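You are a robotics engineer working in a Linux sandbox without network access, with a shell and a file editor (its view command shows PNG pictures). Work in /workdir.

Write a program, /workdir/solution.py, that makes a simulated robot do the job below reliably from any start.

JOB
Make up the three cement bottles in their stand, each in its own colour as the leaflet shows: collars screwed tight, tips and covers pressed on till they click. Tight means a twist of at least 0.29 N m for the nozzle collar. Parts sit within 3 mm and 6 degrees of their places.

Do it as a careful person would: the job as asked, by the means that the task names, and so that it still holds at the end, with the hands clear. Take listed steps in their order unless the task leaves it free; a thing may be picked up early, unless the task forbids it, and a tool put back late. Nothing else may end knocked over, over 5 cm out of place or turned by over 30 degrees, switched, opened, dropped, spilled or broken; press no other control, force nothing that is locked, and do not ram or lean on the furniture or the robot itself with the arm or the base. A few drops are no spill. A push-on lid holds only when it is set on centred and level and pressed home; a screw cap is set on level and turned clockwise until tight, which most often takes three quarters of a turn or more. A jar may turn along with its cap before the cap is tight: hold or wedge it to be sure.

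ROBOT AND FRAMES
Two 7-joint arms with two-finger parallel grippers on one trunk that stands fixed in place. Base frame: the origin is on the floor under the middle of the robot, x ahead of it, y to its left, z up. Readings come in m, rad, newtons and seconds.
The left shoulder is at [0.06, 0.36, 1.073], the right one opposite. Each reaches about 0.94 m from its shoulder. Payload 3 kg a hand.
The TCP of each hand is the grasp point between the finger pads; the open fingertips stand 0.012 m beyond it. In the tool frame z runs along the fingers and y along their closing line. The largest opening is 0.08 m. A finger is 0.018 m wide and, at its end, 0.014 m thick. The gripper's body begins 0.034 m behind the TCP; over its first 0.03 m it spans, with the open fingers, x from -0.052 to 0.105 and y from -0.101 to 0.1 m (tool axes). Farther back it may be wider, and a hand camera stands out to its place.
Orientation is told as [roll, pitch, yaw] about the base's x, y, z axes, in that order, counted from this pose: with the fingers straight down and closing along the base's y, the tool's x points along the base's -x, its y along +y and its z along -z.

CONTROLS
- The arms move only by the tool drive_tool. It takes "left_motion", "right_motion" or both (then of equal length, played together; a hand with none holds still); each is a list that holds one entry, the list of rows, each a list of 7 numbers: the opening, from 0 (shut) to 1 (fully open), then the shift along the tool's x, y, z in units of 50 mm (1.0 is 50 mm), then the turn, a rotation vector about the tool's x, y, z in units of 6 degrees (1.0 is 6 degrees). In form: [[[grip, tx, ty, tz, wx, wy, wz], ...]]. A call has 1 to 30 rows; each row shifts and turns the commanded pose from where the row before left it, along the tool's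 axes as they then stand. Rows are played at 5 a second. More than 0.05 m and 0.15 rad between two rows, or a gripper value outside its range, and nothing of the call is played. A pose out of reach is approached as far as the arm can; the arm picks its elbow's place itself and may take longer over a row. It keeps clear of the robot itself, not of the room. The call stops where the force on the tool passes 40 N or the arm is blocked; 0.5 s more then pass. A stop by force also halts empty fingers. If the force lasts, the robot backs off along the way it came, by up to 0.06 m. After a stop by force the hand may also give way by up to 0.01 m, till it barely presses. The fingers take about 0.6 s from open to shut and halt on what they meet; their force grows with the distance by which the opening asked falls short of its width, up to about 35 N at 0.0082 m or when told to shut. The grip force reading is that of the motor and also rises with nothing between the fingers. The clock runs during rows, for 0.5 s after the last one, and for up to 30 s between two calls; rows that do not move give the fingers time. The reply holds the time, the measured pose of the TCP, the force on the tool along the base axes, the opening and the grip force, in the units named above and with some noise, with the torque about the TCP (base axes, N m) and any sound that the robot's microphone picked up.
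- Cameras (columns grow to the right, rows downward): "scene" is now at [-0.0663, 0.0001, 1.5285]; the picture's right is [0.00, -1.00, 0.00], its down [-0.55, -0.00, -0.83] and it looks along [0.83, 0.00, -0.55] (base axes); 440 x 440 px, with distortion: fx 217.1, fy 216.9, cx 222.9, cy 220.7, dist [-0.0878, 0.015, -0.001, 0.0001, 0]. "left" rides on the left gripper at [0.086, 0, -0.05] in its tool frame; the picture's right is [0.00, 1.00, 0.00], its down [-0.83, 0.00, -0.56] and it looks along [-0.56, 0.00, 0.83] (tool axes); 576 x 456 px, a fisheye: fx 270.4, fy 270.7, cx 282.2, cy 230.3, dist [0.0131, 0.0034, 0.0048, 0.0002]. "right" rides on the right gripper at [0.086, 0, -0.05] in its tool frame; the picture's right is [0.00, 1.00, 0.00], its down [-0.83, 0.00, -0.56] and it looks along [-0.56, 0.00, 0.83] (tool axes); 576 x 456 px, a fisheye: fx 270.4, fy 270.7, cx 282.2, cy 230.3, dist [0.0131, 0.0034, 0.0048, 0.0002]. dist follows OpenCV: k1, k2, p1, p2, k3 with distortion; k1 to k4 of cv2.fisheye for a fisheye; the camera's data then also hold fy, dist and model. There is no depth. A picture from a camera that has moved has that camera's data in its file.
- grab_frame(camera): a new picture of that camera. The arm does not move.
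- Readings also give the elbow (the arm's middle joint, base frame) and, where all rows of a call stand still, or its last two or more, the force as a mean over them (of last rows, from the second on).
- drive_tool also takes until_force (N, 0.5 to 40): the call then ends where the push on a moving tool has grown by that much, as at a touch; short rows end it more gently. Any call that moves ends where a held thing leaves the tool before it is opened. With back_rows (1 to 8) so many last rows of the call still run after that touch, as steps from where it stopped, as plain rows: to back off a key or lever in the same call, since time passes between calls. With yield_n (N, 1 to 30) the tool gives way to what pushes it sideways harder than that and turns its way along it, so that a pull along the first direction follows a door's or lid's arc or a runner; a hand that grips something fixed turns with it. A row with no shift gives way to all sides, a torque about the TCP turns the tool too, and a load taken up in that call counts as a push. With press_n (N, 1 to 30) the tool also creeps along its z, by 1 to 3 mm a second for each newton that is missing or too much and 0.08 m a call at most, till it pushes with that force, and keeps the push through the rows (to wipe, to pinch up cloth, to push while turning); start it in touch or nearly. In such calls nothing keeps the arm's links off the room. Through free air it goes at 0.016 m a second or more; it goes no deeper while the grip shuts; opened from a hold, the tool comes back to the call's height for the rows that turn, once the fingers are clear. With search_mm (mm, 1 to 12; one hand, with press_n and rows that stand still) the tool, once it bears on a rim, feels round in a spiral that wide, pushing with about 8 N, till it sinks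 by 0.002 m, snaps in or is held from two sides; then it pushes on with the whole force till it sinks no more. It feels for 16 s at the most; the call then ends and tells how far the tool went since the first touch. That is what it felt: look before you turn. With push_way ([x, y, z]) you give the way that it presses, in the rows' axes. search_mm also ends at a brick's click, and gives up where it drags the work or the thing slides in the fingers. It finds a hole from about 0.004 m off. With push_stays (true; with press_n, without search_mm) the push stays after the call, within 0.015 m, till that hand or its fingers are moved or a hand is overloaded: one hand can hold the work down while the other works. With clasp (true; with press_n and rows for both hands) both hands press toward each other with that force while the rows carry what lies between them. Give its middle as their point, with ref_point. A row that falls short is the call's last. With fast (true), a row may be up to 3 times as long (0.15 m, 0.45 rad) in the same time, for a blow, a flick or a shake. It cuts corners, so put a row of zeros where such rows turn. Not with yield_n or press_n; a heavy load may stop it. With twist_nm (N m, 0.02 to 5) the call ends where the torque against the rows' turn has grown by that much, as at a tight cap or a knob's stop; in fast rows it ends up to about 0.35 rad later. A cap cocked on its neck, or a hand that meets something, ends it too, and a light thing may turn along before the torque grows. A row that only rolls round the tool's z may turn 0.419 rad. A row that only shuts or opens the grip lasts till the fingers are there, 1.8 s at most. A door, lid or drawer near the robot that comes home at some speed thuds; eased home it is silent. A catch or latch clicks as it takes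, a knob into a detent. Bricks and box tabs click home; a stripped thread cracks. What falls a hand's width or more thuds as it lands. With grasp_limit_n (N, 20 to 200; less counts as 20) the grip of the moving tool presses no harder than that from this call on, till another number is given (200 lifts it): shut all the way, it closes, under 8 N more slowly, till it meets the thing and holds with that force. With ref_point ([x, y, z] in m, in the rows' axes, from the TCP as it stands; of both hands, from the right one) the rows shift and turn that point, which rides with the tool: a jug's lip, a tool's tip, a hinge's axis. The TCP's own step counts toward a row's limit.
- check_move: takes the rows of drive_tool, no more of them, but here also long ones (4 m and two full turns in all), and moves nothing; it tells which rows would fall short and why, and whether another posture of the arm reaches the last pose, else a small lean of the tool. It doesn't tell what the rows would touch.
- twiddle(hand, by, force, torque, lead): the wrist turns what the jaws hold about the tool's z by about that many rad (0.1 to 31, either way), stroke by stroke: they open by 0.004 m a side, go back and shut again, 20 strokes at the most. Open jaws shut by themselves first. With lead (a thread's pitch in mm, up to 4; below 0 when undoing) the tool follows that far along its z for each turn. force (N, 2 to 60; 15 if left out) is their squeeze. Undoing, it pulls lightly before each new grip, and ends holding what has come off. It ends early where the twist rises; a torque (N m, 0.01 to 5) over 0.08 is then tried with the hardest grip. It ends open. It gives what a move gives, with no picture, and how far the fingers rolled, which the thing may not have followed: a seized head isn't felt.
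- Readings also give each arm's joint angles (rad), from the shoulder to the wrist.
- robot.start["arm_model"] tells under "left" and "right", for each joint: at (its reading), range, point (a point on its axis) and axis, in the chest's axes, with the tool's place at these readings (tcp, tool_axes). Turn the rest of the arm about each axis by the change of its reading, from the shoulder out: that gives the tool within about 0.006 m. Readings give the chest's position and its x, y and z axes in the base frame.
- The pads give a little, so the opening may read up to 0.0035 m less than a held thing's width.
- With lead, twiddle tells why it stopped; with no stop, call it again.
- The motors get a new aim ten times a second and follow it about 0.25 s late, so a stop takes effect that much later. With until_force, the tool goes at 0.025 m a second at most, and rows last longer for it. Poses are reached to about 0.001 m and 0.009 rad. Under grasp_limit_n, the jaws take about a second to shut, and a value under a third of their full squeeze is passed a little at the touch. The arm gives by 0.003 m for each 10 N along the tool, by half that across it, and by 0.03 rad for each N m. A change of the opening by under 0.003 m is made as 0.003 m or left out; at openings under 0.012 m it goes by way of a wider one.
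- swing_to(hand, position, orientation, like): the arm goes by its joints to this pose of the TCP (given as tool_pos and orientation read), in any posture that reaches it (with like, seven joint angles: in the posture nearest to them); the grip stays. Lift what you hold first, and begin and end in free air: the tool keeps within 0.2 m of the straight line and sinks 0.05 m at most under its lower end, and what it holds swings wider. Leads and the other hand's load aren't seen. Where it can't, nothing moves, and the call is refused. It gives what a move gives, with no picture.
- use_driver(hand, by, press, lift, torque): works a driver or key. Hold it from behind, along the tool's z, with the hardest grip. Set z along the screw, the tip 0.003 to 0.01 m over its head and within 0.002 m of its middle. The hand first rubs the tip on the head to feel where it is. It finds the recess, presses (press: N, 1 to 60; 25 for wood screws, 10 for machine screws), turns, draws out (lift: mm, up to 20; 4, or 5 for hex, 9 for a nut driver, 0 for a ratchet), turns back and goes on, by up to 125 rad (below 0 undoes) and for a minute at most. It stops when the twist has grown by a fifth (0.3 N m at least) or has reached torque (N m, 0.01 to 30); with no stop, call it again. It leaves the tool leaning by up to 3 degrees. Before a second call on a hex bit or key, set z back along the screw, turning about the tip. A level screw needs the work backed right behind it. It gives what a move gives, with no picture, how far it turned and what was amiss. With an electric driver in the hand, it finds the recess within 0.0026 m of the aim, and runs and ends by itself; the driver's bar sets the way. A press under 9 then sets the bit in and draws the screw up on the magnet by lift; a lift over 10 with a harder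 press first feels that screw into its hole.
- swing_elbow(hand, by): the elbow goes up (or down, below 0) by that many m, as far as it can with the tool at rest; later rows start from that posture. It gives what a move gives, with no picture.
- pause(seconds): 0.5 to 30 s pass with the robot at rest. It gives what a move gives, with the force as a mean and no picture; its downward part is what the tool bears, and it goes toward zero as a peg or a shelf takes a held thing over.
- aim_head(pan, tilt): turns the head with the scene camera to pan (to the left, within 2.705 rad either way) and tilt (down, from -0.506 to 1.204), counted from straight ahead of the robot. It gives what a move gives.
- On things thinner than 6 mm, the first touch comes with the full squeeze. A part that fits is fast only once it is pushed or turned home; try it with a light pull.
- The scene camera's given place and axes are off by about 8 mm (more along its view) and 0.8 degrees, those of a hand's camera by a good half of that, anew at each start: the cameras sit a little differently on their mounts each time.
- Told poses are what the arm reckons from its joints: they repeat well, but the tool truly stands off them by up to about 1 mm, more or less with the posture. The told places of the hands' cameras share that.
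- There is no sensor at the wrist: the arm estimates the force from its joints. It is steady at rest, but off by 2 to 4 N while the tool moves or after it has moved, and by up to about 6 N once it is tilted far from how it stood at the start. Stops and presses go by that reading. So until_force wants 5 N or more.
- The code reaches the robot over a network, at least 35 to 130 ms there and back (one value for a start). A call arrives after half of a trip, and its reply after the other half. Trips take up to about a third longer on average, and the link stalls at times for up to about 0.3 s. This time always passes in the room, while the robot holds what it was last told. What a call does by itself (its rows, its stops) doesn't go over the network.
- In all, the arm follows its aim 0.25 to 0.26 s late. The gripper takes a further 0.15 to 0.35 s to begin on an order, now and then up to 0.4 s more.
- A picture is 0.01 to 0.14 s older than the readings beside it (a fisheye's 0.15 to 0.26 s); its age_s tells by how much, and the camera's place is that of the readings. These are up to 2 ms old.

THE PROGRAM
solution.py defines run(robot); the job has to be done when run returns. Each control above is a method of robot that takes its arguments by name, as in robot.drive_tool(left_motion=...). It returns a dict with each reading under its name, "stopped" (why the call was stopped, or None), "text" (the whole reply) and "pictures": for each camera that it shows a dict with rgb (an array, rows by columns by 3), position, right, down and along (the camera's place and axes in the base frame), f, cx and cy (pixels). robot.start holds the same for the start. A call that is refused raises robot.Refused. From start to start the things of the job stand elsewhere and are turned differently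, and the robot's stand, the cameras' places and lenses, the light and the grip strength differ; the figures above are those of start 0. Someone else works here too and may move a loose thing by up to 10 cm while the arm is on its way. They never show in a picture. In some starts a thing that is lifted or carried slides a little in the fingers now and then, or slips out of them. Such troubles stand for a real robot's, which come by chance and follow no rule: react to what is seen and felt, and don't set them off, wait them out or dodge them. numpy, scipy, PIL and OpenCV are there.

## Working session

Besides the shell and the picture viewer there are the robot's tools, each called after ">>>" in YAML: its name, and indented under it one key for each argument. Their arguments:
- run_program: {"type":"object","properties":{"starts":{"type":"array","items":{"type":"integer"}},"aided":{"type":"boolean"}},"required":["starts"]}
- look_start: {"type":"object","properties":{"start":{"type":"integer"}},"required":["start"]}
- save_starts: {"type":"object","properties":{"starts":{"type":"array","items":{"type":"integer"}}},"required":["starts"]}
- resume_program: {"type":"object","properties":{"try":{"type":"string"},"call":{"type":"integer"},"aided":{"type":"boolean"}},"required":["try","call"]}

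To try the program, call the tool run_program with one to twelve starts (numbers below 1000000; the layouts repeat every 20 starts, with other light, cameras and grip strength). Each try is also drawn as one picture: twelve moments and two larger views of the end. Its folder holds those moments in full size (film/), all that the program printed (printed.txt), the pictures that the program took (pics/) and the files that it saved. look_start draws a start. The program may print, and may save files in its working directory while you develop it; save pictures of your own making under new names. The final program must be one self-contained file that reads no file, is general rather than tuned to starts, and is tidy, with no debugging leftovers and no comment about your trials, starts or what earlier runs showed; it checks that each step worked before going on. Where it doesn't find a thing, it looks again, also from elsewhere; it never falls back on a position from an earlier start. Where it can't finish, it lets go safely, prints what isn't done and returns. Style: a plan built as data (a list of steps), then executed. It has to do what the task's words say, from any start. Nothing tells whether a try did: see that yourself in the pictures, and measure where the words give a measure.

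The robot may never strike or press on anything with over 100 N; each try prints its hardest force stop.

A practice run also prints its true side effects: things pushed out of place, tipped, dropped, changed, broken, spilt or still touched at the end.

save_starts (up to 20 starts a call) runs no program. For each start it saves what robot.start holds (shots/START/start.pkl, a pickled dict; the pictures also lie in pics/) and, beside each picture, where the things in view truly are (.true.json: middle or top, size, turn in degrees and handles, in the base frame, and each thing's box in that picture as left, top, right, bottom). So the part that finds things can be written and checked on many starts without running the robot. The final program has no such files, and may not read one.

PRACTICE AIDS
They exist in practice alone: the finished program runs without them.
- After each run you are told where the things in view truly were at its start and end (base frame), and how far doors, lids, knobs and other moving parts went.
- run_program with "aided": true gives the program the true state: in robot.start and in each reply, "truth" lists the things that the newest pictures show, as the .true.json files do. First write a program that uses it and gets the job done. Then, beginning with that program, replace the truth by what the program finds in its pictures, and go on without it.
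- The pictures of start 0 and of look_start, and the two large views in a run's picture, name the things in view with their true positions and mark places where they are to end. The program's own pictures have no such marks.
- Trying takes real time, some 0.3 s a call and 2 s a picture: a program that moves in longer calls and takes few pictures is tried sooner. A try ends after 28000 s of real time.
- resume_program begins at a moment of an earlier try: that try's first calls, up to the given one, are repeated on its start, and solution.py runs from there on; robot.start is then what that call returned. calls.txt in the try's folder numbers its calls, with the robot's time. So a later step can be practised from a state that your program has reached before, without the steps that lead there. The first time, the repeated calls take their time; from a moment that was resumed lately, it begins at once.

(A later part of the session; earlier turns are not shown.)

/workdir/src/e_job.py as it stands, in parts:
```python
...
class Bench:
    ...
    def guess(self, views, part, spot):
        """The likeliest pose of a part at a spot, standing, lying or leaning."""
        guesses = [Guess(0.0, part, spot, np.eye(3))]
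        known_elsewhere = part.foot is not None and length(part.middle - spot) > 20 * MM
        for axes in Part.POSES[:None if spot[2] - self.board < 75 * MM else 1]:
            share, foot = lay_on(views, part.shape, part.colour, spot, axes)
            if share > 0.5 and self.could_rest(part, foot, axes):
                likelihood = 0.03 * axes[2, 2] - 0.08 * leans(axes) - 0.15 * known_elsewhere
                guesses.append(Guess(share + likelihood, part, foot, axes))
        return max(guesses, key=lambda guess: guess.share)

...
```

```bash
cd /workdir && sed -n 330,660p src/e_job.py
```

```text
            hand.load_foot, hand.load_axes = (foot - hand.place) @ hand.axes, hand.axes.T @ axes

    def load_stance(self, hand, foot):
        """The best stance for setting the hand's load upright with its foot there, if there is one."""
        return self.stance(hand, hand.load, (hand.load_foot, hand.load_axes[:, 2]), (foot, UP), False)

    def lying_stance(self, hand, spot):
        """The best stance for laying the hand's load on a spot with its top slantwise to the robot, ready to be stood up."""
        stances = []
        for axes in map(tool_axes, self.YAWS):
            axis = axes @ hand.load_axes[:, 2]
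            place = spot - axes @ hand.load_foot - axis * hand.load.shape.height / 2
            boxes = hand.boxes(hand.reading('width') + 8 * MM)
            place[2] += self.board + 1 * MM - lowest(boxes, place, axes)
            room = gap(boxes, place, axes, self.obstacles(place, self.board))
            askew = abs(abs(bearing(axis @ self.stand.axes)) - np.radians(145))
            cost = hand.strain(place, axes) + max(0.0, 3 - room / (5 * MM)) + 2 * askew
            stances.append(Stance(cost, hand, place, axes, None))
        return self.best(stances)

    def release(self, hand):
        """Take the push off the part, open the fingers and draw back; returns the part.

        A bottle can cling to one pad, so it is wiped off downward and the fingers open wide before they rise.
        """
        part = hand.load
        hand.go(np.r_[hand.aim[:2], hand.place[2] - 0.5 * MM], step=3 * MM)
        part.foot, part.axes = hand.load_pose
        hand.load = None
        hand.ease_open(9 * MM)
        if part.kind is BOTTLE and part.stands:
            hand.go(hand.aim - 4 * MM * UP, step=2 * MM, until_force=8)
            hand.jaws(self.opening_for(part, part.kind.slack))
        hand.go(hand.aim + 40 * MM * UP, step=8 * MM)
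        return part

    def set_aside(self, hand):
        """Put the hand's load down in the clear, upright if the grip allows it."""
        spot = self.resting_place(hand.load)
        stance = self.load_stance(hand, spot) or self.lying_stance(hand, spot)
        if not stance:
            raise Trouble(f'there is no place to put the {hand.load} down')
        self.travel(hand, stance.place + 20 * MM * UP, stance.axes)
        hand.go(stance.place - 4 * MM * UP, step=2 * MM, until_force=6)
        part = self.release(hand)
        part.lose(part.foot)

    def stance_at_mouth(self, hand):
        return self.load_stance(hand, hand.load.base.at(hand.load.kind.mouth))

    def bring(self, part):
        """Fetch a part and hold it centred over its base; one that is awkwardly held is set down and taken anew."""
        for _ in range(5):
            hand = next((hand for hand in self.hands if hand.load is part), None) or self.pick(part)
            stance = self.stance_at_mouth(hand)
            if stance:
                views = self.look_both_sides(hand, stance.place, stance.axes, 30 * MM)
                if not part.base.measure(views):
                    self.follow_stand()
                    raise Trouble(f'the {part.base} was not where it was expected')
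                self.check_load(hand, views[-1])
                stance = self.stance_at_mouth(hand)
            if stance:
                self.travel(hand, stance.place + 14 * MM * UP, stance.axes)
                return hand, stance
            self.set_aside(hand)
        raise Trouble(f'the {part} cannot be brought upright')

    def probes(self, hand, stance, spreads):
        """Hold the load over the mouth of its base, then over one spot after another in rings round it."""
        part = hand.load
        for spread, angle in [(0.0, 0), *product(spreads, (180, 0, 120, 300, 60, 240))]:
            place = stance.place + stance.axes[:, 1] @ turn(UP * np.radians(angle + 90)) * spread
            hand.settle(place + 5 * MM * UP, stance.axes)
            yield place
            hand.go(np.r_[hand.aim[:2], place[2] + 5 * MM], step=3 * MM)
        hand.go(hand.aim + 25 * MM * UP, step=5 * MM)
        self.set_aside(hand)
        raise Trouble(f'the {part} finds no way on to the {part.base}')

    def let_go_on_base(self, hand, stance, tolerance):
        """Release a part and see that it sits on its base."""
        part = self.release(hand)
        part.state = ON_BASE
        seat = part.base.at(part.kind.seat)
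        looks = (self.look_both_sides(hand, stance.place, stance.axes, back, back - 10 * MM) for back in (35 * MM, 50 * MM))
        if not any(part.measure(views, 5 * MM) for views in looks):
            part.lose(seat)
            raise Trouble(f'the {part} is not to be seen on the {part.base}')
        if length(part.foot - seat) > tolerance or part.lean > (0.07 if part.kind is BOTTLE else 0.1):
            part.state = LOOSE
            raise Trouble(f'the {part} sits {length(part.foot - seat) / MM:.1f} mm and {np.degrees(part.lean):.0f} degrees off')


# ---------------------------------------------------------------- the job's steps

class Job(Handler):
    def find_things(self):
        for hand in self.hands:
            hand.go(np.array([0.52, 0.36 * hand.sign, 1.0]), FINGERS_DOWN)
            hand.calibrate()
        self.stand = self.find_stand()
        for colour in COLOURS:
            base = Pocket(self.stand, colour)
            for kind in (BOTTLE, COLLAR, TIP, COVER):
                base = self.parts[kind.name, colour] = Part(kind, colour, base)
        self.resting_places = [self.stand.top + self.stand.axes @ [-0.12, y, 0] for y in np.arange(-4, 6) * 0.03]
        self.survey(list(self.parts.values()))
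        self.note_rack(TIP)
        self.note_rack(COVER)

    def seat_bottle(self, colour):
        bottle = self.parts['bottle', colour]
        hand, stance = self.bring(bottle)
        for place in self.probes(hand, stance, [1.2 * MM, 2.4 * MM]):
            if hand.go(place - 8 * MM * UP, step=2 * MM, until_force=7):
                break
        floor = place - BOTTLE.mouth * UP
        hand.go(floor - 3 * MM * UP, step=3 * MM, until_force=8)
        if hand.place[2] - floor[2] > 3.5 * MM:
            raise Trouble(f'the {bottle} stopped {(hand.place[2] - floor[2]) / MM:.0f} mm short of the floor of its pocket')
        self.let_go_on_base(hand, stance, 3.5 * MM)
        self.stand.empty.discard(bottle.base.index)

    def set_collar(self, colour):
        hand, stance = self.bring(self.parts['collar', colour])
        hand.settle(stance.place + 5 * MM * UP, stance.axes)
        hand.go(stance.place - 6 * MM * UP, step=2 * MM, until_force=10)
        self.let_go_on_base(hand, stance, 3.5 * MM)

    def run_down_collar(self, colour):
        """Turn a collar stroke by stroke till it sinks no further."""
        collar, hand = self.parts['collar', colour], self.left
        axes = tool_axes(hand.middle_yaw(collar.foot) + hand.TWIST_LIMIT)
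        self.make_way_for(hand)
        hand.jaws(self.opening_for(collar, 7 * MM))
        if not collar.measure(self.look_both_sides(hand, collar.at(13.5 * MM), axes)):
            raise Trouble(f'the {collar} is not to be seen on its bottle')
        self.travel(hand, collar.at(13.5 * MM) + 35 * MM * UP, axes)
        if not hand.go(collar.at(14.5 * MM), axes, 5 * MM, until_force=8):
            raise Trouble(f'the hand met something on its way to the {collar}')
        for _ in range(8):
            before = collar.foot[2]
            hand.settle(collar.at(13.5 * MM), axes)
            hand.jaws(0.0)
            hand.roll(2 * hand.TWIST_LIMIT, 0.21, press_n=10)
            hand.go(hand.aim + 6 * MM * UP, step=3 * MM)
            hand.jaws(self.opening_for(collar, 7 * MM))
            views = [hand.look()]
            hand.roll(-2 * hand.TWIST_LIMIT)
            if not collar.measure(views + [hand.look()], 5 * MM):
                raise Trouble(f'the {collar} is not to be seen on its bottle')
            if before - collar.foot[2] < 1.3 * MM and collar.foot[2] < collar.base.at(COLLAR_HOME + 3 * MM)[2]:
                hand.go(hand.aim + 40 * MM * UP, step=10 * MM)
                collar.state = RUN_DOWN
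                return
        raise Trouble(f'the {collar} does not run down its thread')

    def hold_bottle(self, bottle):
        """Take a bottle from the front with the right hand level, just over the stand."""
        hand = self.right
        axes = self.stand.axes @ tool_axes(np.pi, -np.radians(87))
        ahead, aside = self.stand.axes[:, 0], self.stand.axes[:, 1]
        hand.jaws(self.opening_for(bottle, 8 * MM))
        if not hand.is_level:
            self.park(self.left)
            hand.swing_to(bottle.foot - 0.15 * ahead + 0.24 * UP, axes, [0.55, 1.0, 0.02, 1.59, -2.47, 1.0, -0.35])
        views = []
        for side in (20 * MM, -20 * MM):
            hand.go(bottle.foot - 65 * MM * ahead + side * aside + 65 * MM * UP, axes, 25 * MM)
            views.append(hand.look())
        if not bottle.measure(views):
            raise Trouble(f'the {bottle} is not where it was')
        place = bottle.at(49 * MM) - 8 * MM * ahead
        hand.settle(place - 40 * MM * ahead, axes)
        if not hand.go(place, axes, 5 * MM, until_force=8):
            raise Trouble(f'the hand met something on its way to the {bottle}')
        hand.settle(place, axes)
        hand.jaws(0.0)

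    def twist_felt(self):
        return (self.left.reading('wrist_torque')[2] - self.right.reading('wrist_torque')[2]) / 2

    def twist_tight(self, collar, axes):
        """Ratchet a collar with the left hand till both wrists have felt it to be tight in three strokes running."""
        hand, place, peaks = self.left, collar.at(13.5 * MM), []
        while len(peaks) < 3 or min(peaks[-3:]) < 0.32:
            if len(peaks) == 14:
                raise Trouble(f'the {collar} takes a twist of only {np.mean(peaks[-3:]):.2f} N m')
            hand.settle(place, axes)
            rest, twists = self.twist_felt(), []
            hand.jaws(0.0)
            while len(twists) < 6 and max(twists, default=0) < 0.6:
                hand.roll(np.radians(3))
                twists.append(self.twist_felt() - rest)
            peaks.append(np.mean(sorted(twists)[-2:]))
            hand.roll(-np.radians(1.5))
            hand.jaws(self.opening_for(collar, 4 * MM))
        return np.mean(peaks[-3:])

    def tighten_collar(self, colour):
        collar, hand, holder = self.parts['collar', colour], self.left, self.right
        axes = self.stand.axes @ tool_axes(np.radians(42))
        self.hold_bottle(collar.base)
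        self.travel(hand, collar.at(13.5 * MM) + 100 * MM * UP, axes)
        hand.jaws(self.opening_for(collar, 7 * MM))
        hand.settle(collar.at(13.5 * MM) + 90 * MM * UP, axes)
        if not hand.go(collar.at(14.5 * MM), axes, 5 * MM, until_force=8):
            raise Trouble(f'the hand met something on its way to the {collar}')
        if not collar.measure([hand.look()], 5 * MM):
            raise Trouble(f'the {collar} is not between the open fingers')
        print(f'The {collar} took a twist of about {self.twist_tight(collar, axes):.2f} N m.')
        hand.go(hand.aim + 110 * MM * UP, step=15 * MM)
        holder.jaws(self.opening_for(collar.base, 1 * MM))
        holder.jaws(self.opening_for(collar.base, 8 * MM))
        holder.go(holder.aim - 57 * MM * self.stand.axes[:, 0] + 3 * MM * UP, step=10 * MM)
        collar.state = TIGHT
        if not collar.base.measure([holder.look()]):
            raise Trouble(f'the {collar.base} is not to be seen in its pocket')

    def push(self, hand, place, depth):
        """Aim that far below a pose, leaning against the way that the arm gives; returns how far below it the hand is."""
        outward = unit((place - hand.shoulder) * [1, 1, 0])
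        hand.go(place - depth * (UP + 0.12 * outward), step=1.5 * MM, until_force=30)
        return place[2] - hand.place[2]

    def press_home(self, hand, mouth):
        """Push harder and harder for as long as the load keeps going in; returns whether it clicked.

        The arm is a spring, so the distance by which the hand lags behind its aim measures the push.
        """
        travel = hand.load.kind.mouth - hand.load.kind.seat
        if not hand.go(mouth - (travel - 8 * MM) * UP, step=2 * MM, until_force=7):
            return False
        first_bearing = None
        for depth in travel + np.arange(-5, 20, 2) * MM:
            sunk = self.push(hand, mouth, depth)
            if 'heard: snap' in self.link.reply['text']:
                self.push(hand, mouth, depth + 2 * MM)
                return True
            lag = depth - sunk
            if first_bearing is None and lag > 2 * MM:
                first_bearing = sunk
            on_rim = lag > 7.5 * MM and sunk < min(first_bearing + 0.9 * MM, 8 * MM)
            if on_rim or lag > 14.5 * MM or sunk > travel + 4 * MM:
                break
        return False

    def click_on(self, part):
        hand, stance = self.bring(part)
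        for place in self.probes(hand, stance, [1.8 * MM]):
            if self.press_home(hand, place):
                break
        self.let_go_on_base(hand, stance, 5 * MM)

    def fit_tip(self, colour):
        self.click_on(self.parts['tip', colour])

    def fit_cover(self, colour):
        self.click_on(self.parts['cover', colour])

    def back_off(self):
        """After trouble: let go of whatever is not being carried, and get the hands off the work."""
        for hand in self.hands:
            if not hand.load and hand.opening == 0:
                hand.ease_open(10 * MM)
            if self.stand and hand.place[2] < self.board + 0.17:
                away = -60 * MM * self.stand.axes[:, 0] if hand.is_level else (110 if self.right.is_level else 35) * MM * UP
                hand.go(hand.place + away, step=8 * MM)

    def clear_hands(self):
        for hand in self.hands:
            if hand.load:
                self.set_aside(hand)
            self.park(hand)


# ---------------------------------------------------------------- the plan

Step = namedtuple('Step', 'words action part state')
STAGES = [
    [('stand the {} bottle in its pocket', Job.seat_bottle, 'bottle', ON_BASE)],
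    [('set the {} collar on its bottle', Job.set_collar, 'collar', ON_BASE),
     ('screw the {} collar down', Job.run_down_collar, 'collar', RUN_DOWN)],
    [('tighten the {} collar', Job.tighten_collar, 'collar', TIGHT)],
    [('press the {} tip on', Job.fit_tip, 'tip', ON_BASE)],
    [('press the {} cover on', Job.fit_cover, 'cover', ON_BASE)],
]
PLAN = [Step(words.format(colour), action, (name, colour), state)
        for stage in STAGES for colour in COLOURS for words, action, name, state in stage]
TRIES, ROUNDS = 6, 2


def attempt(job, words, action, *arguments):
    """Try an action, and back off if there is trouble; returns whether it worked."""
    try:
        action(job, *arguments)
        return True
    except (Trouble, np.linalg.LinAlgError, cv2.error) as trouble:
        print(f'{words}: {trouble}')
    if action is not Job.back_off:
        attempt(job, 'back off', Job.back_off)
    return False


def insist(job, words, action):
    return any(attempt(job, words, action) for _ in range(3))


def open_steps(job):
    return [step for step in PLAN if step.part not in job.parts or job.parts[step.part].state < step.state]


def next_step(job, tries):
    """The first open step that waits for no other on its bottle; one that keeps failing is put off to the next round."""
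    firsts = {step.part[1]: step for step in reversed(open_steps(job))}
    worth_trying = [step for step in PLAN if step in firsts.values() and tries[step] < TRIES * ROUNDS]
    return min(worth_trying, key=lambda step: tries[step] // TRIES, default=None)


def run(robot):
    job, tries = Job(robot), Counter()
    ready = insist(job, 'find the stand and the parts', Job.find_things)
    while ready and (step := next_step(job, tries)):
        tries[step] += 1
        if not attempt(job, step.words, step.action, step.part[1]) and tries[step] % TRIES == 0:
            ready = insist(job, 'clear the hands', Job.clear_hands)
    if ready:
        insist(job, 'clear the hands', Job.clear_hands)
    undone = [step.words for step in open_steps(job)]
    print('Not done: ' + '; '.join(undone) if undone else 'All three bottles are made up.')
```

```bash
cd /workdir && cat /tmp/lean1.py; cat dev/search_all.py; cat build.sh; ls dev; cat src/a_head.py
```

```text
exec(open('/workdir/dev/search_all.py').read().split("if __name__")[0])
r=Run(sys.argv[1]); ns=sorted(r.log); b=bench(); p=b.parts['bottle',sys.argv[2]]
for n in map(int,sys.argv[3:]):
    i=ns.index(n); views=[r.view(ns[i-1]),r.view(n)]
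    for spot in spots(views,p.colour):
        if spot[1]<0.1 or spot[0]>0.9: continue
        g=sorted(((*lay_on(views,p.shape,p.colour,spot,a),a) for a in Part.POSES),key=lambda x:-x[0])[:4]
        print(n,np.round(spot/MM),[(round(s,2),int(np.degrees(np.arccos(a[2,2]))+.5),int(np.degrees(bearing(a[:,2]))),b.could_rest(p,f,a),int(b.stand.depth_of(f+p.shape.surface@a.T).max()/MM)) for s,f,a in g])
exec(open('/workdir/dev/rv.py').read())
NAMES = {'bottle': 'banded', 'collar': 'collar', 'tip': 'dispensing', 'cover': 'cover'}
def bench(top=(755,55,756)):
    b=Bench.__new__(Bench); b.parts={}; b.racks=[]
    b.stand=Stand(np.array(top)*MM,0.0); b.stand.pockets=dict(blue=1,green=0,yellow=-1)
    for colour in COLOURS:
        base = Pocket(b.stand, colour)
        for kind in (BOTTLE, COLLAR, TIP, COVER):
            base = b.parts[kind.name, colour] = Part(kind, colour, base)
    return b
if __name__=='__main__':
  for name in sys.argv[1:]:
    r=Run(name); ns=sorted(r.log)
    for z in (750,760):
        b=bench((755,55,z)); t=time.time()
        pr=[l for l in open(r.dir+('/log.txt' if os.path.exists(r.dir+'/log.txt') else '/printed.txt')) if 'search cpu' in l][:2]
        for l in pr:
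            n=int(l.split()[0][1:]); i=ns.index(n); views=[r.view(ns[i-1]),r.view(n)]
            b.search(views,[p for p in b.parts.values() if p.foot is None])
        tr=[t for i in ns[:12] for t in r.log[i]['truth']]
        out=[]
        for p in b.parts.values():
            if p.foot is None: out.append(f'{p} LOST'); continue
            e=min(length(np.array(t['centre'])-p.at(p.shape.height/2)) for t in tr if NAMES[p.kind.name] in t['name'])
            if e>7*MM or p.lean>0.1: out.append(f'{p} err {e/MM:.0f} lean {p.lean:.1f}')
        print(name,z,out,round(time.time()-t,1))
#!/bin/bash
# build.sh final | build.sh dev ["stop words"] [run-folder "resume words"]
cd /workdir
cat src/a_head.py src/b_vision.py src/c_arm.py src/d_things.py src/e_job.py > solution.py
if [ "$1" = dev ]; then
  printf '\nSTOP_AT = "%s"\n' "$2" >> solution.py
  python3 - "$3" "$4" >> solution.py <<'P'
import sys, pickle, base64, glob
if sys.argv[1]:
    st=[s for s in pickle.load(open(glob.glob(f'/workdir/runs/{sys.argv[1]}*')[0]+'/states.pkl','rb')) if s[0].startswith(sys.argv[2])][0]
    print('RESUME =', repr(base64.b64encode(pickle.dumps(st)).decode())); print('resume at call', st[1], st[0], file=sys.stderr)
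else: print('RESUME = None')
P
  python3 -c "import os;print('EXTRA =',repr(open(os.environ['EXTRA']).read() if os.environ.get('EXTRA') else ''))" >> solution.py
  cat dev/addon.py >> solution.py
fi
python3 -c "import ast;ast.parse(open('solution.py').read())" && wc -l solution.py
addon.py
ba.pkl
ba.py
cam.py
cling_head.py
ed.py
job0.py
kin.py
lib0.py
lib1.py
lib2.py
misgrip.py
mont.py
one_colour.py
pad1.py
pad2.py
pad3.py
part1.py
part2.py
part3.py
plan_test.py
pushes.py
rv.py
search_all.py
short.sh
slides.py
vt.py
x_cling.py
x_cling2.py
x_drop.py
x_drop2.py
x_drop3.py
x_drop4.py
x_post.py
x_short.py
"""Makes up three cement bottles: bottles into the stand, collars screwed tight, tips and covers clicked on."""
from collections import Counter, namedtuple
from itertools import product

import cv2
import numpy as np
from scipy.spatial.transform import Rotation

MM = 0.001
UP = np.array([0.0, 0.0, 1.0])
FINGERS_DOWN = np.diag([-1.0, 1.0, -1.0])


class Trouble(Exception):
    """A step did not go as it should; the text tells what was seen or felt."""


def turn(vector):
    return Rotation.from_rotvec(vector).as_matrix()


def turn_of(matrix):
    return Rotation.from_matrix(matrix).as_rotvec()


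def length(vectors):
    return np.linalg.norm(vectors, axis=-1)


def unit(vectors):
    return vectors / (length(vectors)[..., None] + 1e-12)


def bearing(vector):
    return np.arctan2(vector[1], vector[0])


def swing(start, end):
    """The rotation vector that takes one direction to another the shortest way."""
    normal = np.cross(start, end)
    return unit(normal) * np.arctan2(length(normal), start @ end)


def leans(axes):
    """Whether z is neither upright nor level."""
    return 0.1 < abs(axes[2, 2]) < 0.99


def axes_along(axis):
    """Axes whose z is the given one and whose y is level."""
    return turn(UP * bearing(axis)) @ turn([0, length(swing(UP, axis)), 0])
```

```bash
cd /workdir && sed -i 's/0.03 \* axes\[2, 2\] - 0.08 \* leans(axes)/0.03 * axes[2, 2] - 0.04 * leans(axes)/' src/e_job.py && ./build.sh final && head -20 dev/rv.py && ls runs | tail -70 | tr '\n' ' ' && nproc
```

```text
1409 solution.py
import pickle, glob, os, sys, time
from PIL import Image
exec(''.join(open('/workdir/src/'+f).read() for f in sorted(os.listdir('/workdir/src')) if f.endswith('.py')))
np.set_printoptions(suppress=True, precision=2, linewidth=220)
_s=open('/workdir/dev/vt.py').read(); exec(_s[_s.index('def draw'):_s.index('def pad_mount')])
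class Run:
    def __init__(s, name):
        s.dir=glob.glob(f'/workdir/runs/{name}*')[0]
        s.log={e['n']:e for e in pickle.load(open(s.dir+'/views.pkl','rb'))}
        fs=sorted((f for f in glob.glob(s.dir+'/pics/*.png') if not os.path.basename(f).startswith('000') and 'scene' not in f),key=lambda f:int(os.path.basename(f).split('_')[0]))
        s.files=dict(zip(s.log,fs[len(fs)-len(s.log):] if len(fs)>=len(s.log) else fs))
        if len(fs)!=len(s.log): print('pictures',len(fs),'log',len(s.log))
    def view(s,n):
        e=s.log[n]; f=s.files[n]
        v=View(dict(e['cam'],rgb=np.array(Image.open(f))[...,:3]),e['origin'],e['axes']); v.e=e; v.number=n; return v
def paintmap(v): return (np.dstack([v.paint['yellow'],v.paint['green']+v.paint['yellow'],v.paint['blue']]).clip(0,1)*255).astype(np.uint8)
037_start34 037_start35 037_start36 037_start37 037_start38 037_start39 038_start0 039_start40 039_start41 039_start42 039_start43 040_start28 040_start29 040_start30 040_start31 040_start32 040_start33 040_start34 040_start35 040_start36 040_start37 040_start38 040_start39 041_start37 042_start37 043_start20 043_start21 043_start22 043_start23 043_start24 043_start25 043_start29 043_start37 044_start20 044_start21 044_start22 044_start23 044_start24 044_start25 045_start21 045_start24 045_start25 045_start30 045_start33 045_start37 046_start44 046_start45 046_start46 046_start47 046_start48 046_start49 046_start50 046_start51 046_start52 046_start53 046_start54 046_start55 047_start1065 047_start1166 047_start1267 047_start156 047_start257 047_start358 047_start459 047_start560 047_start661 047_start762 047_start863 047_start964 048_start1166 2
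```

```bash
cd /workdir && (python3 dev/search_all.py 037_start3{4,5,6,7,8,9} 040_start{28,29,30,31,32,33,34,35,36} > /tmp/sa1.txt 2>&1 &) ; python3 dev/search_all.py 040_start{37,38,39} 045_start{21,24,25,30,33,37} 044_start2{0,1,2,3,4,5} > /tmp/sa2.txt 2>&1; sleep 5; cat /tmp/sa1.txt /tmp/sa2.txt; python3 /tmp/lean1.py 048 blue 35 61 84
```

```text
037_start34 750 [] 14.7
037_start34 760 [] 13.6
037_start35 750 [] 12.8
037_start35 760 [] 11.1
037_start36 750 [] 11.3
037_start36 760 [] 11.0
037_start37 750 [] 9.0
037_start37 760 [] 10.0
037_start38 750 [] 10.3
037_start38 760 [] 10.5
037_start39 750 [] 9.8
037_start39 760 [] 9.1
040_start28 750 [] 10.3
040_start28 760 [] 9.5
040_start29 750 [] 7.1
040_start29 760 [] 9.4
040_start30 750 [] 9.0
040_start30 760 [] 9.6
040_start31 750 [] 9.8
040_start31 760 [] 10.5
040_start32 750 [] 10.6
040_start32 760 [] 11.1
040_start33 750 [] 9.4
040_start33 760 [] 10.5
040_start34 750 [] 12.3
040_start34 760 [] 11.7
040_start35 750 [] 11.9
040_start35 760 [] 9.0
040_start36 750 [] 8.1
040_start36 760 [] 9.3
040_start37 750 [] 14.1
040_start37 760 [] 14.0
040_start38 750 [] 13.4
040_start38 760 [] 12.2
040_start39 750 [] 9.3
040_start39 760 [] 10.1
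045_start21 750 [] 10.9
045_start21 760 [] 11.7
045_start24 750 [] 9.3
045_start24 760 [] 9.7
045_start25 750 [] 10.4
045_start25 760 [] 9.3
045_start30 750 [] 10.4
045_start30 760 [] 8.7
045_start33 750 [] 7.3
045_start33 760 [] 9.4
045_start37 750 [] 10.3
045_start37 760 [] 11.2
044_start20 750 ['blue tip LOST'] 9.8
044_start20 760 ['blue tip LOST'] 10.1
044_start21 750 [] 10.3
044_start21 760 [] 10.7
044_start22 750 [] 10.4
044_start22 760 [] 11.0
044_start23 750 [] 12.6
044_start23 760 [] 13.4
044_start24 750 [] 11.9
044_start24 760 [] 8.8
044_start25 750 [] 8.1
044_start25 760 [] 8.3
35 [721. 132. 744.] [(np.float32(0.53), 55, 0, np.False_, 21), (np.float32(0.5), 28, 36, np.False_, 19), (np.float32(0.49), 90, -19, np.False_, 19), (np.float32(0.47), 28, 72, np.False_, 21)]
35 [737. 189. 774.] [(np.float32(0.63), 55, -102, np.False_, 5), (np.float32(0.61), 55, -128, np.True_, 3), (np.float32(0.61), 55, -77, np.True_, 0), (np.float32(0.6), 28, -108, np.True_, 1)]
61 [723. 129. 741.] [(np.float32(0.54), 55, 0, np.False_, 24), (np.float32(0.53), 28, 0, np.False_, 21), (np.float32(0.51), 90, 180, np.False_, 23), (np.float32(0.5), 90, 0, np.False_, 22)]
61 [581. 118. 907.] [(np.float32(0.16), 90, -60, np.False_, -129), (np.float32(0.11), 90, -80, np.False_, -125), (np.float32(0.1), 55, -77, False, -121), (np.float32(0.08), 55, -51, False, -131)]
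61 [578. 128. 913.] [(np.float32(0.09), 90, 119, np.False_, -133), (np.float32(0.07), 55, -77, False, -123), (np.float32(0.07), 55, -102, False, -116), (np.float32(0.06), 28, -72, False, -122)]
61 [733. 190. 768.] [(np.float32(0.6), 55, -51, np.True_, 0), (np.float32(0.59), 55, -77, np.True_, 1), (np.float32(0.53), 90, -40, np.True_, -1), (np.float32(0.52), 28, -108, np.True_, -2)]
61 [582. 129. 914.] [(np.float32(0.07), 28, -108, False, -119), (np.float32(0.07), 55, -77, False, -121), (np.float32(0.06), 55, -102, False, -116), (np.float32(0.06), 90, -100, np.False_, -132)]
61 [696. 165. 885.] [(np.float32(0.09), 90, -120, np.False_, -101), (np.float32(0.09), 55, 128, False, -94), (np.float32(0.09), 90, 59, np.False_, -101), (np.float32(0.08), 90, 80, np.True_, -101)]
61 [703. 164. 886.] [(np.float32(0.11), 90, -120, np.False_, -102), (np.float32(0.11), 90, -140, np.False_, -101), (np.float32(0.1), 90, 59, np.False_, -102), (np.float32(0.1), 55, 154, False, -104)]
84 [742. 190. 769.] [(np.float32(0.8), 55, -102, np.True_, 2), (np.float32(0.76), 28, -108, np.True_, 3), (np.float32(0.73), 55, -77, np.False_, 5), (np.float32(0.64), 90, -80, np.True_, 1)]
```

```bash
cd /workdir && cat dev/x_drop4.py; cat dev/addon.py; cat dev/short.sh
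```

```text
import random
rnd = random.Random(int(abs(robot.start['left_tool_pos'][0]) * 1e6))
_which = {rnd.choice(list(COLOURS)) + ' tip', rnd.choice(list(COLOURS)) + ' cover'}
_r2 = random.Random(int(abs(robot.start['left_tool_pos'][1]) * 1e6))
_which |= {_r2.choice(list(COLOURS)) + ' bottle', _r2.choice(list(COLOURS)) + ' collar'}
_dropped = set()
_grasp0 = Handler.grasp
def _grasp(self, part, stance):
    _grasp0(self, part, stance)
    hand = stance.hand
    if str(part) in _which and str(part) not in _dropped:
        _dropped.add(str(part))
        R = _r2 if part.kind in (BOTTLE, COLLAR) else rnd
        h = R.uniform(0.0, 0.06)
        hand.go(hand.aim + h * UP, step=20 * MM)
        load, hand.load, hand.opening = hand.load, None, (0.06 if part.kind is BOTTLE else 0.04)
        a = R.uniform(0, 6.28); v = [0.12 * np.cos(a), 0.12 * np.sin(a), -0.1, 0, 0, 0]
        hand.drive([v] * 4); hand.aim, hand.aim_axes = hand.place, hand.axes
        log(f"DROP {part} from {30 + h / MM:.0f}")
        hand.load = load
        hand.jaws(0.0)
Handler.grasp = _grasp


# ======================= development logging (not part of the final program)
import pickle, time, traceback
np.set_printoptions(suppress=True, precision=1, linewidth=220)
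_T = {'truth': [], 'n': 0, 't0': time.time(), 'job': None, 'calls': 0, 'last': {}}
_NAMES = {'bottle': 'banded', 'collar': 'collar', 'tip': 'dispensing', 'cover': 'cover'}
_LOG = []
import builtins
_file = open('log.txt', 'w', buffering=1)
_trace = open('trace.txt', 'w', buffering=1)
def log(*a): builtins.print(*a, file=_file)
def print(*a): log(*a); builtins.print(*a)
def _truth(part, foot, axis):
    mid = foot + axis * part.shape.height / 2
    c = [t for t in _T['truth'] if _NAMES[part.kind.name] in t['name']]
    if not c: return ''
    t = min(c, key=lambda t: length(np.array(t['centre']) - mid))
    return f"err {(mid - t['centre']) / MM} tilt {np.degrees(length(swing(UP, axis))):.1f}/{t['tilt']} yaw {t['yaw']}"
def _look(self):
    self.link.call('pause', seconds=0.5)
    rep = self.link.robot.grab_frame(camera=self.side); _T['calls'] += 1
    picture = rep['pictures'][self.side]
    _T['truth'] = rep.get('truth') or []
    v = View(picture, self.place + self.axes @ self.lens, self.axes @ self.lens_axes)
    v.number = _T['calls']
    _LOG.append(dict(n=v.number, side=self.side, origin=v.origin, axes=v.axes, place=self.place, tool=self.axes, width=float(self.reading('width')),
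                     cam={k: picture[k] for k in ('f', 'fy', 'cx', 'cy', 'dist')}, truth=_T['truth'], load=self.load and (str(self.load), self.load_foot.copy(), self.load_axes.copy())))
    return v
Hand.look = _look
_call0 = Link.call
def _call(self, control, **a):
    _T['calls'] += 1
    rep = _call0(self, control, **a)
    _T['truth'] = rep.get('truth') or _T['truth']
    for side in ('left', 'right'):
        if f'{side}_motion' in a or a.get('hand') == side:
            h = Hand.__new__(Hand); h.link, h.side, h.sign = self, side, 1 if side == 'left' else -1; h.shoulder = np.array([0.06, 0.36 * h.sign, 1.073])
            p = h.posture(h.place, h.axes)
            builtins.print(f"#{_T['calls']} t {rep['time_s']:.1f} {a.get('like') and np.round(a['like'], 2).tolist() or ''} {side} rows {len(a.get(side + '_motion', [[]])[0])} at {np.round(h.place / MM).astype(int).tolist()} yaw {np.degrees(p[6]):.0f} lean {np.round(np.degrees(p[3:5])).astype(int).tolist()} w {h.reading('width') / MM:.1f} q {np.round(h.reading('joint angles'), 2).tolist()} elbow {np.round(h.reading('elbow'), 2).tolist()} F {h.reading('contact_force')} {(rep['stopped'] or '')[:70]}", file=_trace)
    extra = [l[:110] for l in rep['text'].split('\n') if not l.startswith(('left', 'right', 'chest', 'head', 'time_s')) and l.strip()]
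    if rep['stopped'] or any('heard' in l for l in extra): log(f"   #{_T['calls']} {control}", (rep['stopped'] or '')[:90], [l for l in extra if not l.startswith('stopped')])
    elif 'search_mm' in a: log(f"   #{_T['calls']} search", rep['text'].split('time_s')[0][:400], extra)
    return rep
Link.call = _call
_fit0 = fit
def fit(*a, **k):
    r = _fit0(*a, **k); _T['fit'] = r; return r
_measure0 = Part.measure
def _measure(self, views, *a, **k):
    before = self.foot
    ok = _measure0(self, views, *a, **k)
    foot, axes, m = _T['fit']
    log(f"   #{views[-1].number} {self} {'ok' if ok else 'NO'} {foot / MM} moved {length(foot - before) / MM:.1f} m {m:.2f} sh {self.shown(views, foot, axes):.2f}", _truth(self, foot, axes[:, 2]))
    return ok
Part.measure = _measure
_smeasure0 = Stand.measure
def _smeasure(self, views, *a):
    ok = _smeasure0(self, views, *a); top, axes, m = _T['fit']
    log(f"   #{views[-1].number} stand {'ok' if ok else 'NO'} {top / MM} yaw {np.degrees(turn_of(axes)[2]):.1f} m {m:.2f}", [(t['centre'], t['yaw']) for t in _T['truth'] if t['name'] == 'bottle stand'])
    return ok
Stand.measure = _smeasure
_check0 = Handler.check_load
def _check(self, hand, view):
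    part = hand.load; f0, a0 = hand.load_foot, hand.load_axes
    _check0(self, hand, view); r = hand.load_foot is not f0
    foot, axes, m = _T['fit']
    f1, a1 = (foot - hand.place) @ hand.axes, hand.axes.T @ axes
    log(f"   #{view.number} load {r} d {(f1 - f0) / MM} rot {np.degrees(swing(a0[:, 2], a1[:, 2]))} m {m:.2f} sh {part.shown([view], foot, axes):.2f} w {hand.reading('width') / MM:.1f} | prior", _truth(part, hand.place + hand.axes @ f0, hand.axes @ a0[:, 2]), '| fit', _truth(part, foot, axes[:, 2]))
    return r
Handler.check_load = _check
_choose0 = Handler.choose_grasp
def _choose(self, part):
    t = time.process_time(); st = _choose0(self, part); hand = st.hand
    p = hand.posture(st.place, st.axes)
    log(f"   grasp {part} {hand.side} cost {st.cost:.2f} yaw {np.degrees(p[6]):.0f} lean {np.degrees(length(p[3:6])):.0f} cam {st.axes[2, 0]:.2f} bend {hand.wrist_bend(st.place, st.axes):.2f} open {st.opening / MM:.0f} askew {abs(part.axes[:, 2] @ st.axes[:, 1]):.2f} cpu {time.process_time() - t:.1f}")
    return st
Handler.choose_grasp = _choose
_examine0 = Part.examine
def _examine(self, views):
    ok = _examine0(self, views)
    log(f"   #{views[-1].number} examine {self} {ok} {self.middle / MM} dir {np.degrees(bearing(self.axes[:, 2])):.0f}", _truth(self, self.foot, self.axes[:, 2]))
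    return ok
Part.examine = _examine
_release0 = Handler.release
def _release(self, hand):
    p = hand.posture(hand.place, hand.axes)
    log(f"   #{_T['calls']} release {hand.load} at {hand.place / MM} yaw {np.degrees(p[6]):.0f} lean {np.degrees(length(p[3:6])):.0f} w {hand.reading('width') / MM:.1f} bend {hand.wrist_bend(hand.place, hand.axes):.2f} q {np.round(hand.reading('joint angles'), 1).tolist()}", _truth(hand.load, hand.load_pose[0], hand.load_pose[1][:, 2]))
    return _release0(self, hand)
Handler.release = _release
_search0 = Bench.search
def _search(self, views, parts):
    t = time.process_time(); _search0(self, views, parts)
    log(f"   #{views[-1].number} search cpu {time.process_time() - t:.1f}")
    for p in parts:
        if p.foot is not None: log(f"      found {p} {p.foot / MM} iou {np.mean([v.match(p.shape, p.colour, p.foot, p.axes).overlap for v in views]):.2f}", _truth(p, p.foot, p.axes[:, 2]))
        elif len(parts) < 3: log(f"      not found {p}", [(t['centre'], t['tilt'], t['yaw']) for t in _T['truth'] if _NAMES[p.kind.name] in t['name']])
Bench.search = _search
_push0 = Job.push
def _push(self, hand, place, depth):
    f = _push0(self, hand, place, depth)
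    tr = [(t['name'][:5], t['centre'], t['tilt']) for t in self.link.reply.get('truth') or [] if 'stand' not in t['name'] and 'board' not in t['name'] and length((np.array(t['centre']) - hand.place)[:2]) < 0.015]
    log(f"      push {depth / MM:.0f} at {(hand.place - place) / MM} F {hand.reading('contact_force')}", [(a, b[:2], c) for a, b, c in tr[-2:]])
    return f
Job.push = _push
_roll0 = Hand.roll
def _roll(self, angle, *a, **k):
    _roll0(self, angle, *a, **k)
    if abs(angle) < 0.1:
        o = _T['job'].right
        tr = [(t['name'][:3], t['yaw']) for t in self.link.reply.get('truth') or [] if ('banded' in t['name'] or 'collar' in t['name']) and length((np.array(t['centre']) - self.place)[:2]) < 0.01]
        log(f"      twist {np.degrees(angle):.0f} {tr} L {self.reading('wrist_torque')[2]:.2f} R {o.reading('wrist_torque')[2]:.2f} lag {np.degrees(turn_of(self.axes @ self.aim_axes.T)[2]):.1f} FL {self.reading('contact_force')} FR {o.reading('contact_force')}")
Hand.roll = _roll
_STATES = []
def _state(job):
    import copy
    return copy.deepcopy(dict(racks=job.racks, rest=job.resting_places, stand=job.stand and dict(job.stand.__dict__),
        parts={k: {a: b for a, b in p.__dict__.items() if a not in ('kind', 'base')} for k, p in job.parts.items()},
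        hands=[{a: (b and (b.kind.name, b.colour)) if a == 'load' else b for a, b in h.__dict__.items() if a != 'link'} for h in job.hands]))
if RESUME:
    import base64
    _words, _T['calls'], _S = pickle.loads(base64.b64decode(RESUME))
    Job.find_things = lambda self: None
    _init0 = Bench.__init__
    def _init(self, robot):
        _init0(self, robot)
        self.stand = Stand(_S['stand']['top'], 0.0); self.stand.__dict__.update(_S['stand'])
        for colour in COLOURS:
            base = Pocket(self.stand, colour)
            for kind in (BOTTLE, COLLAR, TIP, COVER):
                base = self.parts[kind.name, colour] = Part(kind, colour, base)
                base.__dict__.update(_S['parts'][kind.name, colour])
        self.racks, self.resting_places = _S['racks'], _S['rest']
        for h, d in zip(self.hands, _S['hands']):
            h.__dict__.update(d); h.load = h.load and self.parts[h.load]
    Bench.__init__ = _init
_attempt0 = attempt
def attempt(job, words, action, *a):
    _T['job'] = job
    log(f"== #{_T['calls']} t={job.link.reply['time_s']:.0f} real {time.time() - _T['t0']:.0f} cpu {time.process_time():.0f}: {words}")
    if STOP_AT and words.startswith(STOP_AT): raise StopIteration
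    _STATES.append((words, _T['calls'], _state(job)))
    return _attempt0(job, words, action, *a)
_run0 = run
def run(robot):
    import os
    globals()['robot'] = robot; exec(EXTRA, globals())
    try: _run0(robot)
    except StopIteration: pass
    except Exception: traceback.print_exc()
    pickle.dump(_LOG, open('views.pkl', 'wb')); pickle.dump(_STATES, open('states.pkl', 'wb'))
#!/bin/bash
sed -e 's/stopped in row \([0-9]*\) ([a-z]* hand): the force on the tool changed.*\[\]/TOUCH \1/' -e "s/('\(yello\|green\|blue-\)', \[[^]]*\], \([0-9]*\)), //" -e 's/drive_tool //' | awk '/^ *push/ {if (n++<1) print; next} {n=0; print}' | cut -c1-190
```

```bash
cd /workdir && grep -n -B1 -A9 'search cpu' runs/044_start20/log.txt | head -50 | cut -c1-170
```

```text
3-   #12 stand ok [754.9  53.5 754.5] yaw 0.1 m 1.00 [([0.755, 0.055, 0.742], -90.0)]
4:   #24 search cpu 2.9
5-      found blue collar [ 827.3 -306.5  727.4] iou 0.78 err [-2.7 -1.5 -0.9] tilt 0.0/0 yaw -90.0
6-      found blue cover [ 679.2 -286.   737.4] iou 0.86 err [-0.8 -1.   1.4] tilt 0.0/0 yaw -90.0
7-      found green collar [ 828.8 -186.5  726.3] iou 0.90 err [-1.2 -1.5 -1.9] tilt 0.0/0 yaw -90.0
8-      found green tip [ 748.4 -286.5  737.7] iou 0.79 err [-1.6 -1.5  2.1] tilt 0.0/0 yaw -90.0
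9-      found green cover [ 678.5 -236.1  737.8] iou 0.89 err [-1.5 -1.1  1.8] tilt 0.0/0 yaw -90.0
10-      found yellow collar [ 828.2 -246.8  726. ] iou 0.87 err [-1.8 -1.8 -2.2] tilt 0.0/0 yaw -90.0
11-      found yellow tip [ 748.7 -186.5  735.7] iou 0.86 err [-1.3 -1.5  0.1] tilt 0.0/0 yaw -90.0
12-      found yellow cover [ 678.7 -186.2  736.7] iou 0.93 err [-1.3 -1.2  0.7] tilt 0.0/0 yaw -90.0
13:   #35 search cpu 1.6
14-      found blue bottle [719.8 384.1 730.4] iou 0.71 err [-0.2 -0.9  2.4] tilt 0.0/0 yaw -90.0
15-      found green bottle [809.5 329.1 729.3] iou 0.83 err [-0.5 -0.9  1.3] tilt 0.0/0 yaw -90.0
16-      found yellow bottle [809.3 433.8 729. ] iou 0.87 err [-0.7 -1.2  1. ] tilt 0.0/0 yaw -90.0
17:   #48 search cpu 1.3
18-      found blue tip [ 746.7 -234.9  740.3] iou 0.69 err [-3.3  0.1  4.7] tilt 0.0/0 yaw -90.0
19-== #48 t=57 real 82 cpu 13: cling
20-CYCLE bottle board free [0, 0, 0]/0
21-CYCLE bottle board free [0, 0, 0]/0
22-CYCLE bottle board free [-1, 0, 0]/0
23-CYCLE bottle board free [0, 0, 0]/0
24-CYCLE bottle board free [0, 0, 0]/0
25-CYCLE bottle board free [-1, 0, 0]/0
26-CYCLE bottle board free [0, 0, 0]/0
--
119-== #605 t=730 real 876 cpu 25: recover
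120:   #618 search cpu 0.3
121-      found green tip [671.3 -54.6 732.3] iou 0.79 err [-1.3 -2.  -1.7] tilt 90.0/93 yaw 50.0
122-   #626 examine green tip True [660.5 -43.  733.2] dir 139 err [ 0.5 -1.  -0.8] tilt 90.0/93 yaw 50.0
123-   grasp green tip right cost 3.63 yaw -41 lean 28 cam -0.47 bend 0.37 open 32 askew 0.00 cpu 0.1
124-   #654 drive_tool stopped in row 13 (right hand): the force on the tool changed by as much as was asked; the []
125-   #654 release green tip at [631.6  60.8 742.9] yaw 120 lean 53 w 10.5 bend 0.67 q [0.9, 1.2, -0.0, 1.0, -0.8, 1.4, -0.8] err [ 0.8 -2.2 -0.5] tilt 8.9/13 yaw 142.0
126:   #676 search cpu 0.3
127-      found green tip [633.6  56.5 727.5] iou 0.81 err [-0.4 -0.5 -0.1] tilt 0.0/0 yaw 142.0
128-   grasp green tip right cost 0.16 yaw -30 lean 23 cam -0.39 bend 0.45 open 32 askew 0.00 cpu 1.4
129-   #692 green tip ok [633.9  56.6 727.9] moved 0.5 m 0.96 sh 1.00 err [-0.  -0.4  0.3] tilt 0.3/0 yaw 142.0
130-   grasp green tip right cost 0.16 yaw -30 lean 23 cam -0.39 bend 0.45 open 32 askew 0.00 cpu 1.1
131-RECOVERED
132-== #707 t=852 real 1024 cpu 33: drop
133-DROP green tip
134-== #718 t=866 real 1044 cpu 33: recover
135:   #730 search cpu 0.4
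136-      found green tip [683.3 -18.3 733.8] iou 0.77 err [-2.5 -2.2 -0.2] tilt 90.0/90 yaw -173.0
137-   #737 examine green tip True [681.8  -1.  735. ] dir 98 err [-1.2 -1.   1. ] tilt 90.0/90 yaw -173.0
138-   grasp green tip right cost 0.77 yaw 15 lean 0 cam 0.00 bend 0.74 open 40 askew 0.99 cpu 1.9
139-recover: the green tip is not between the fingers
140-== #751 t=906 real 1088 cpu 38: back off
141-== #753 t=909 real 1090 cpu 38: recover
142:   #761 search cpu 0.3
143-      found green tip [660.5  -1.4 733.1] iou 0.70 err [-0.7 -1.6 -0.9] tilt 90.0/93 yaw -40.0
```

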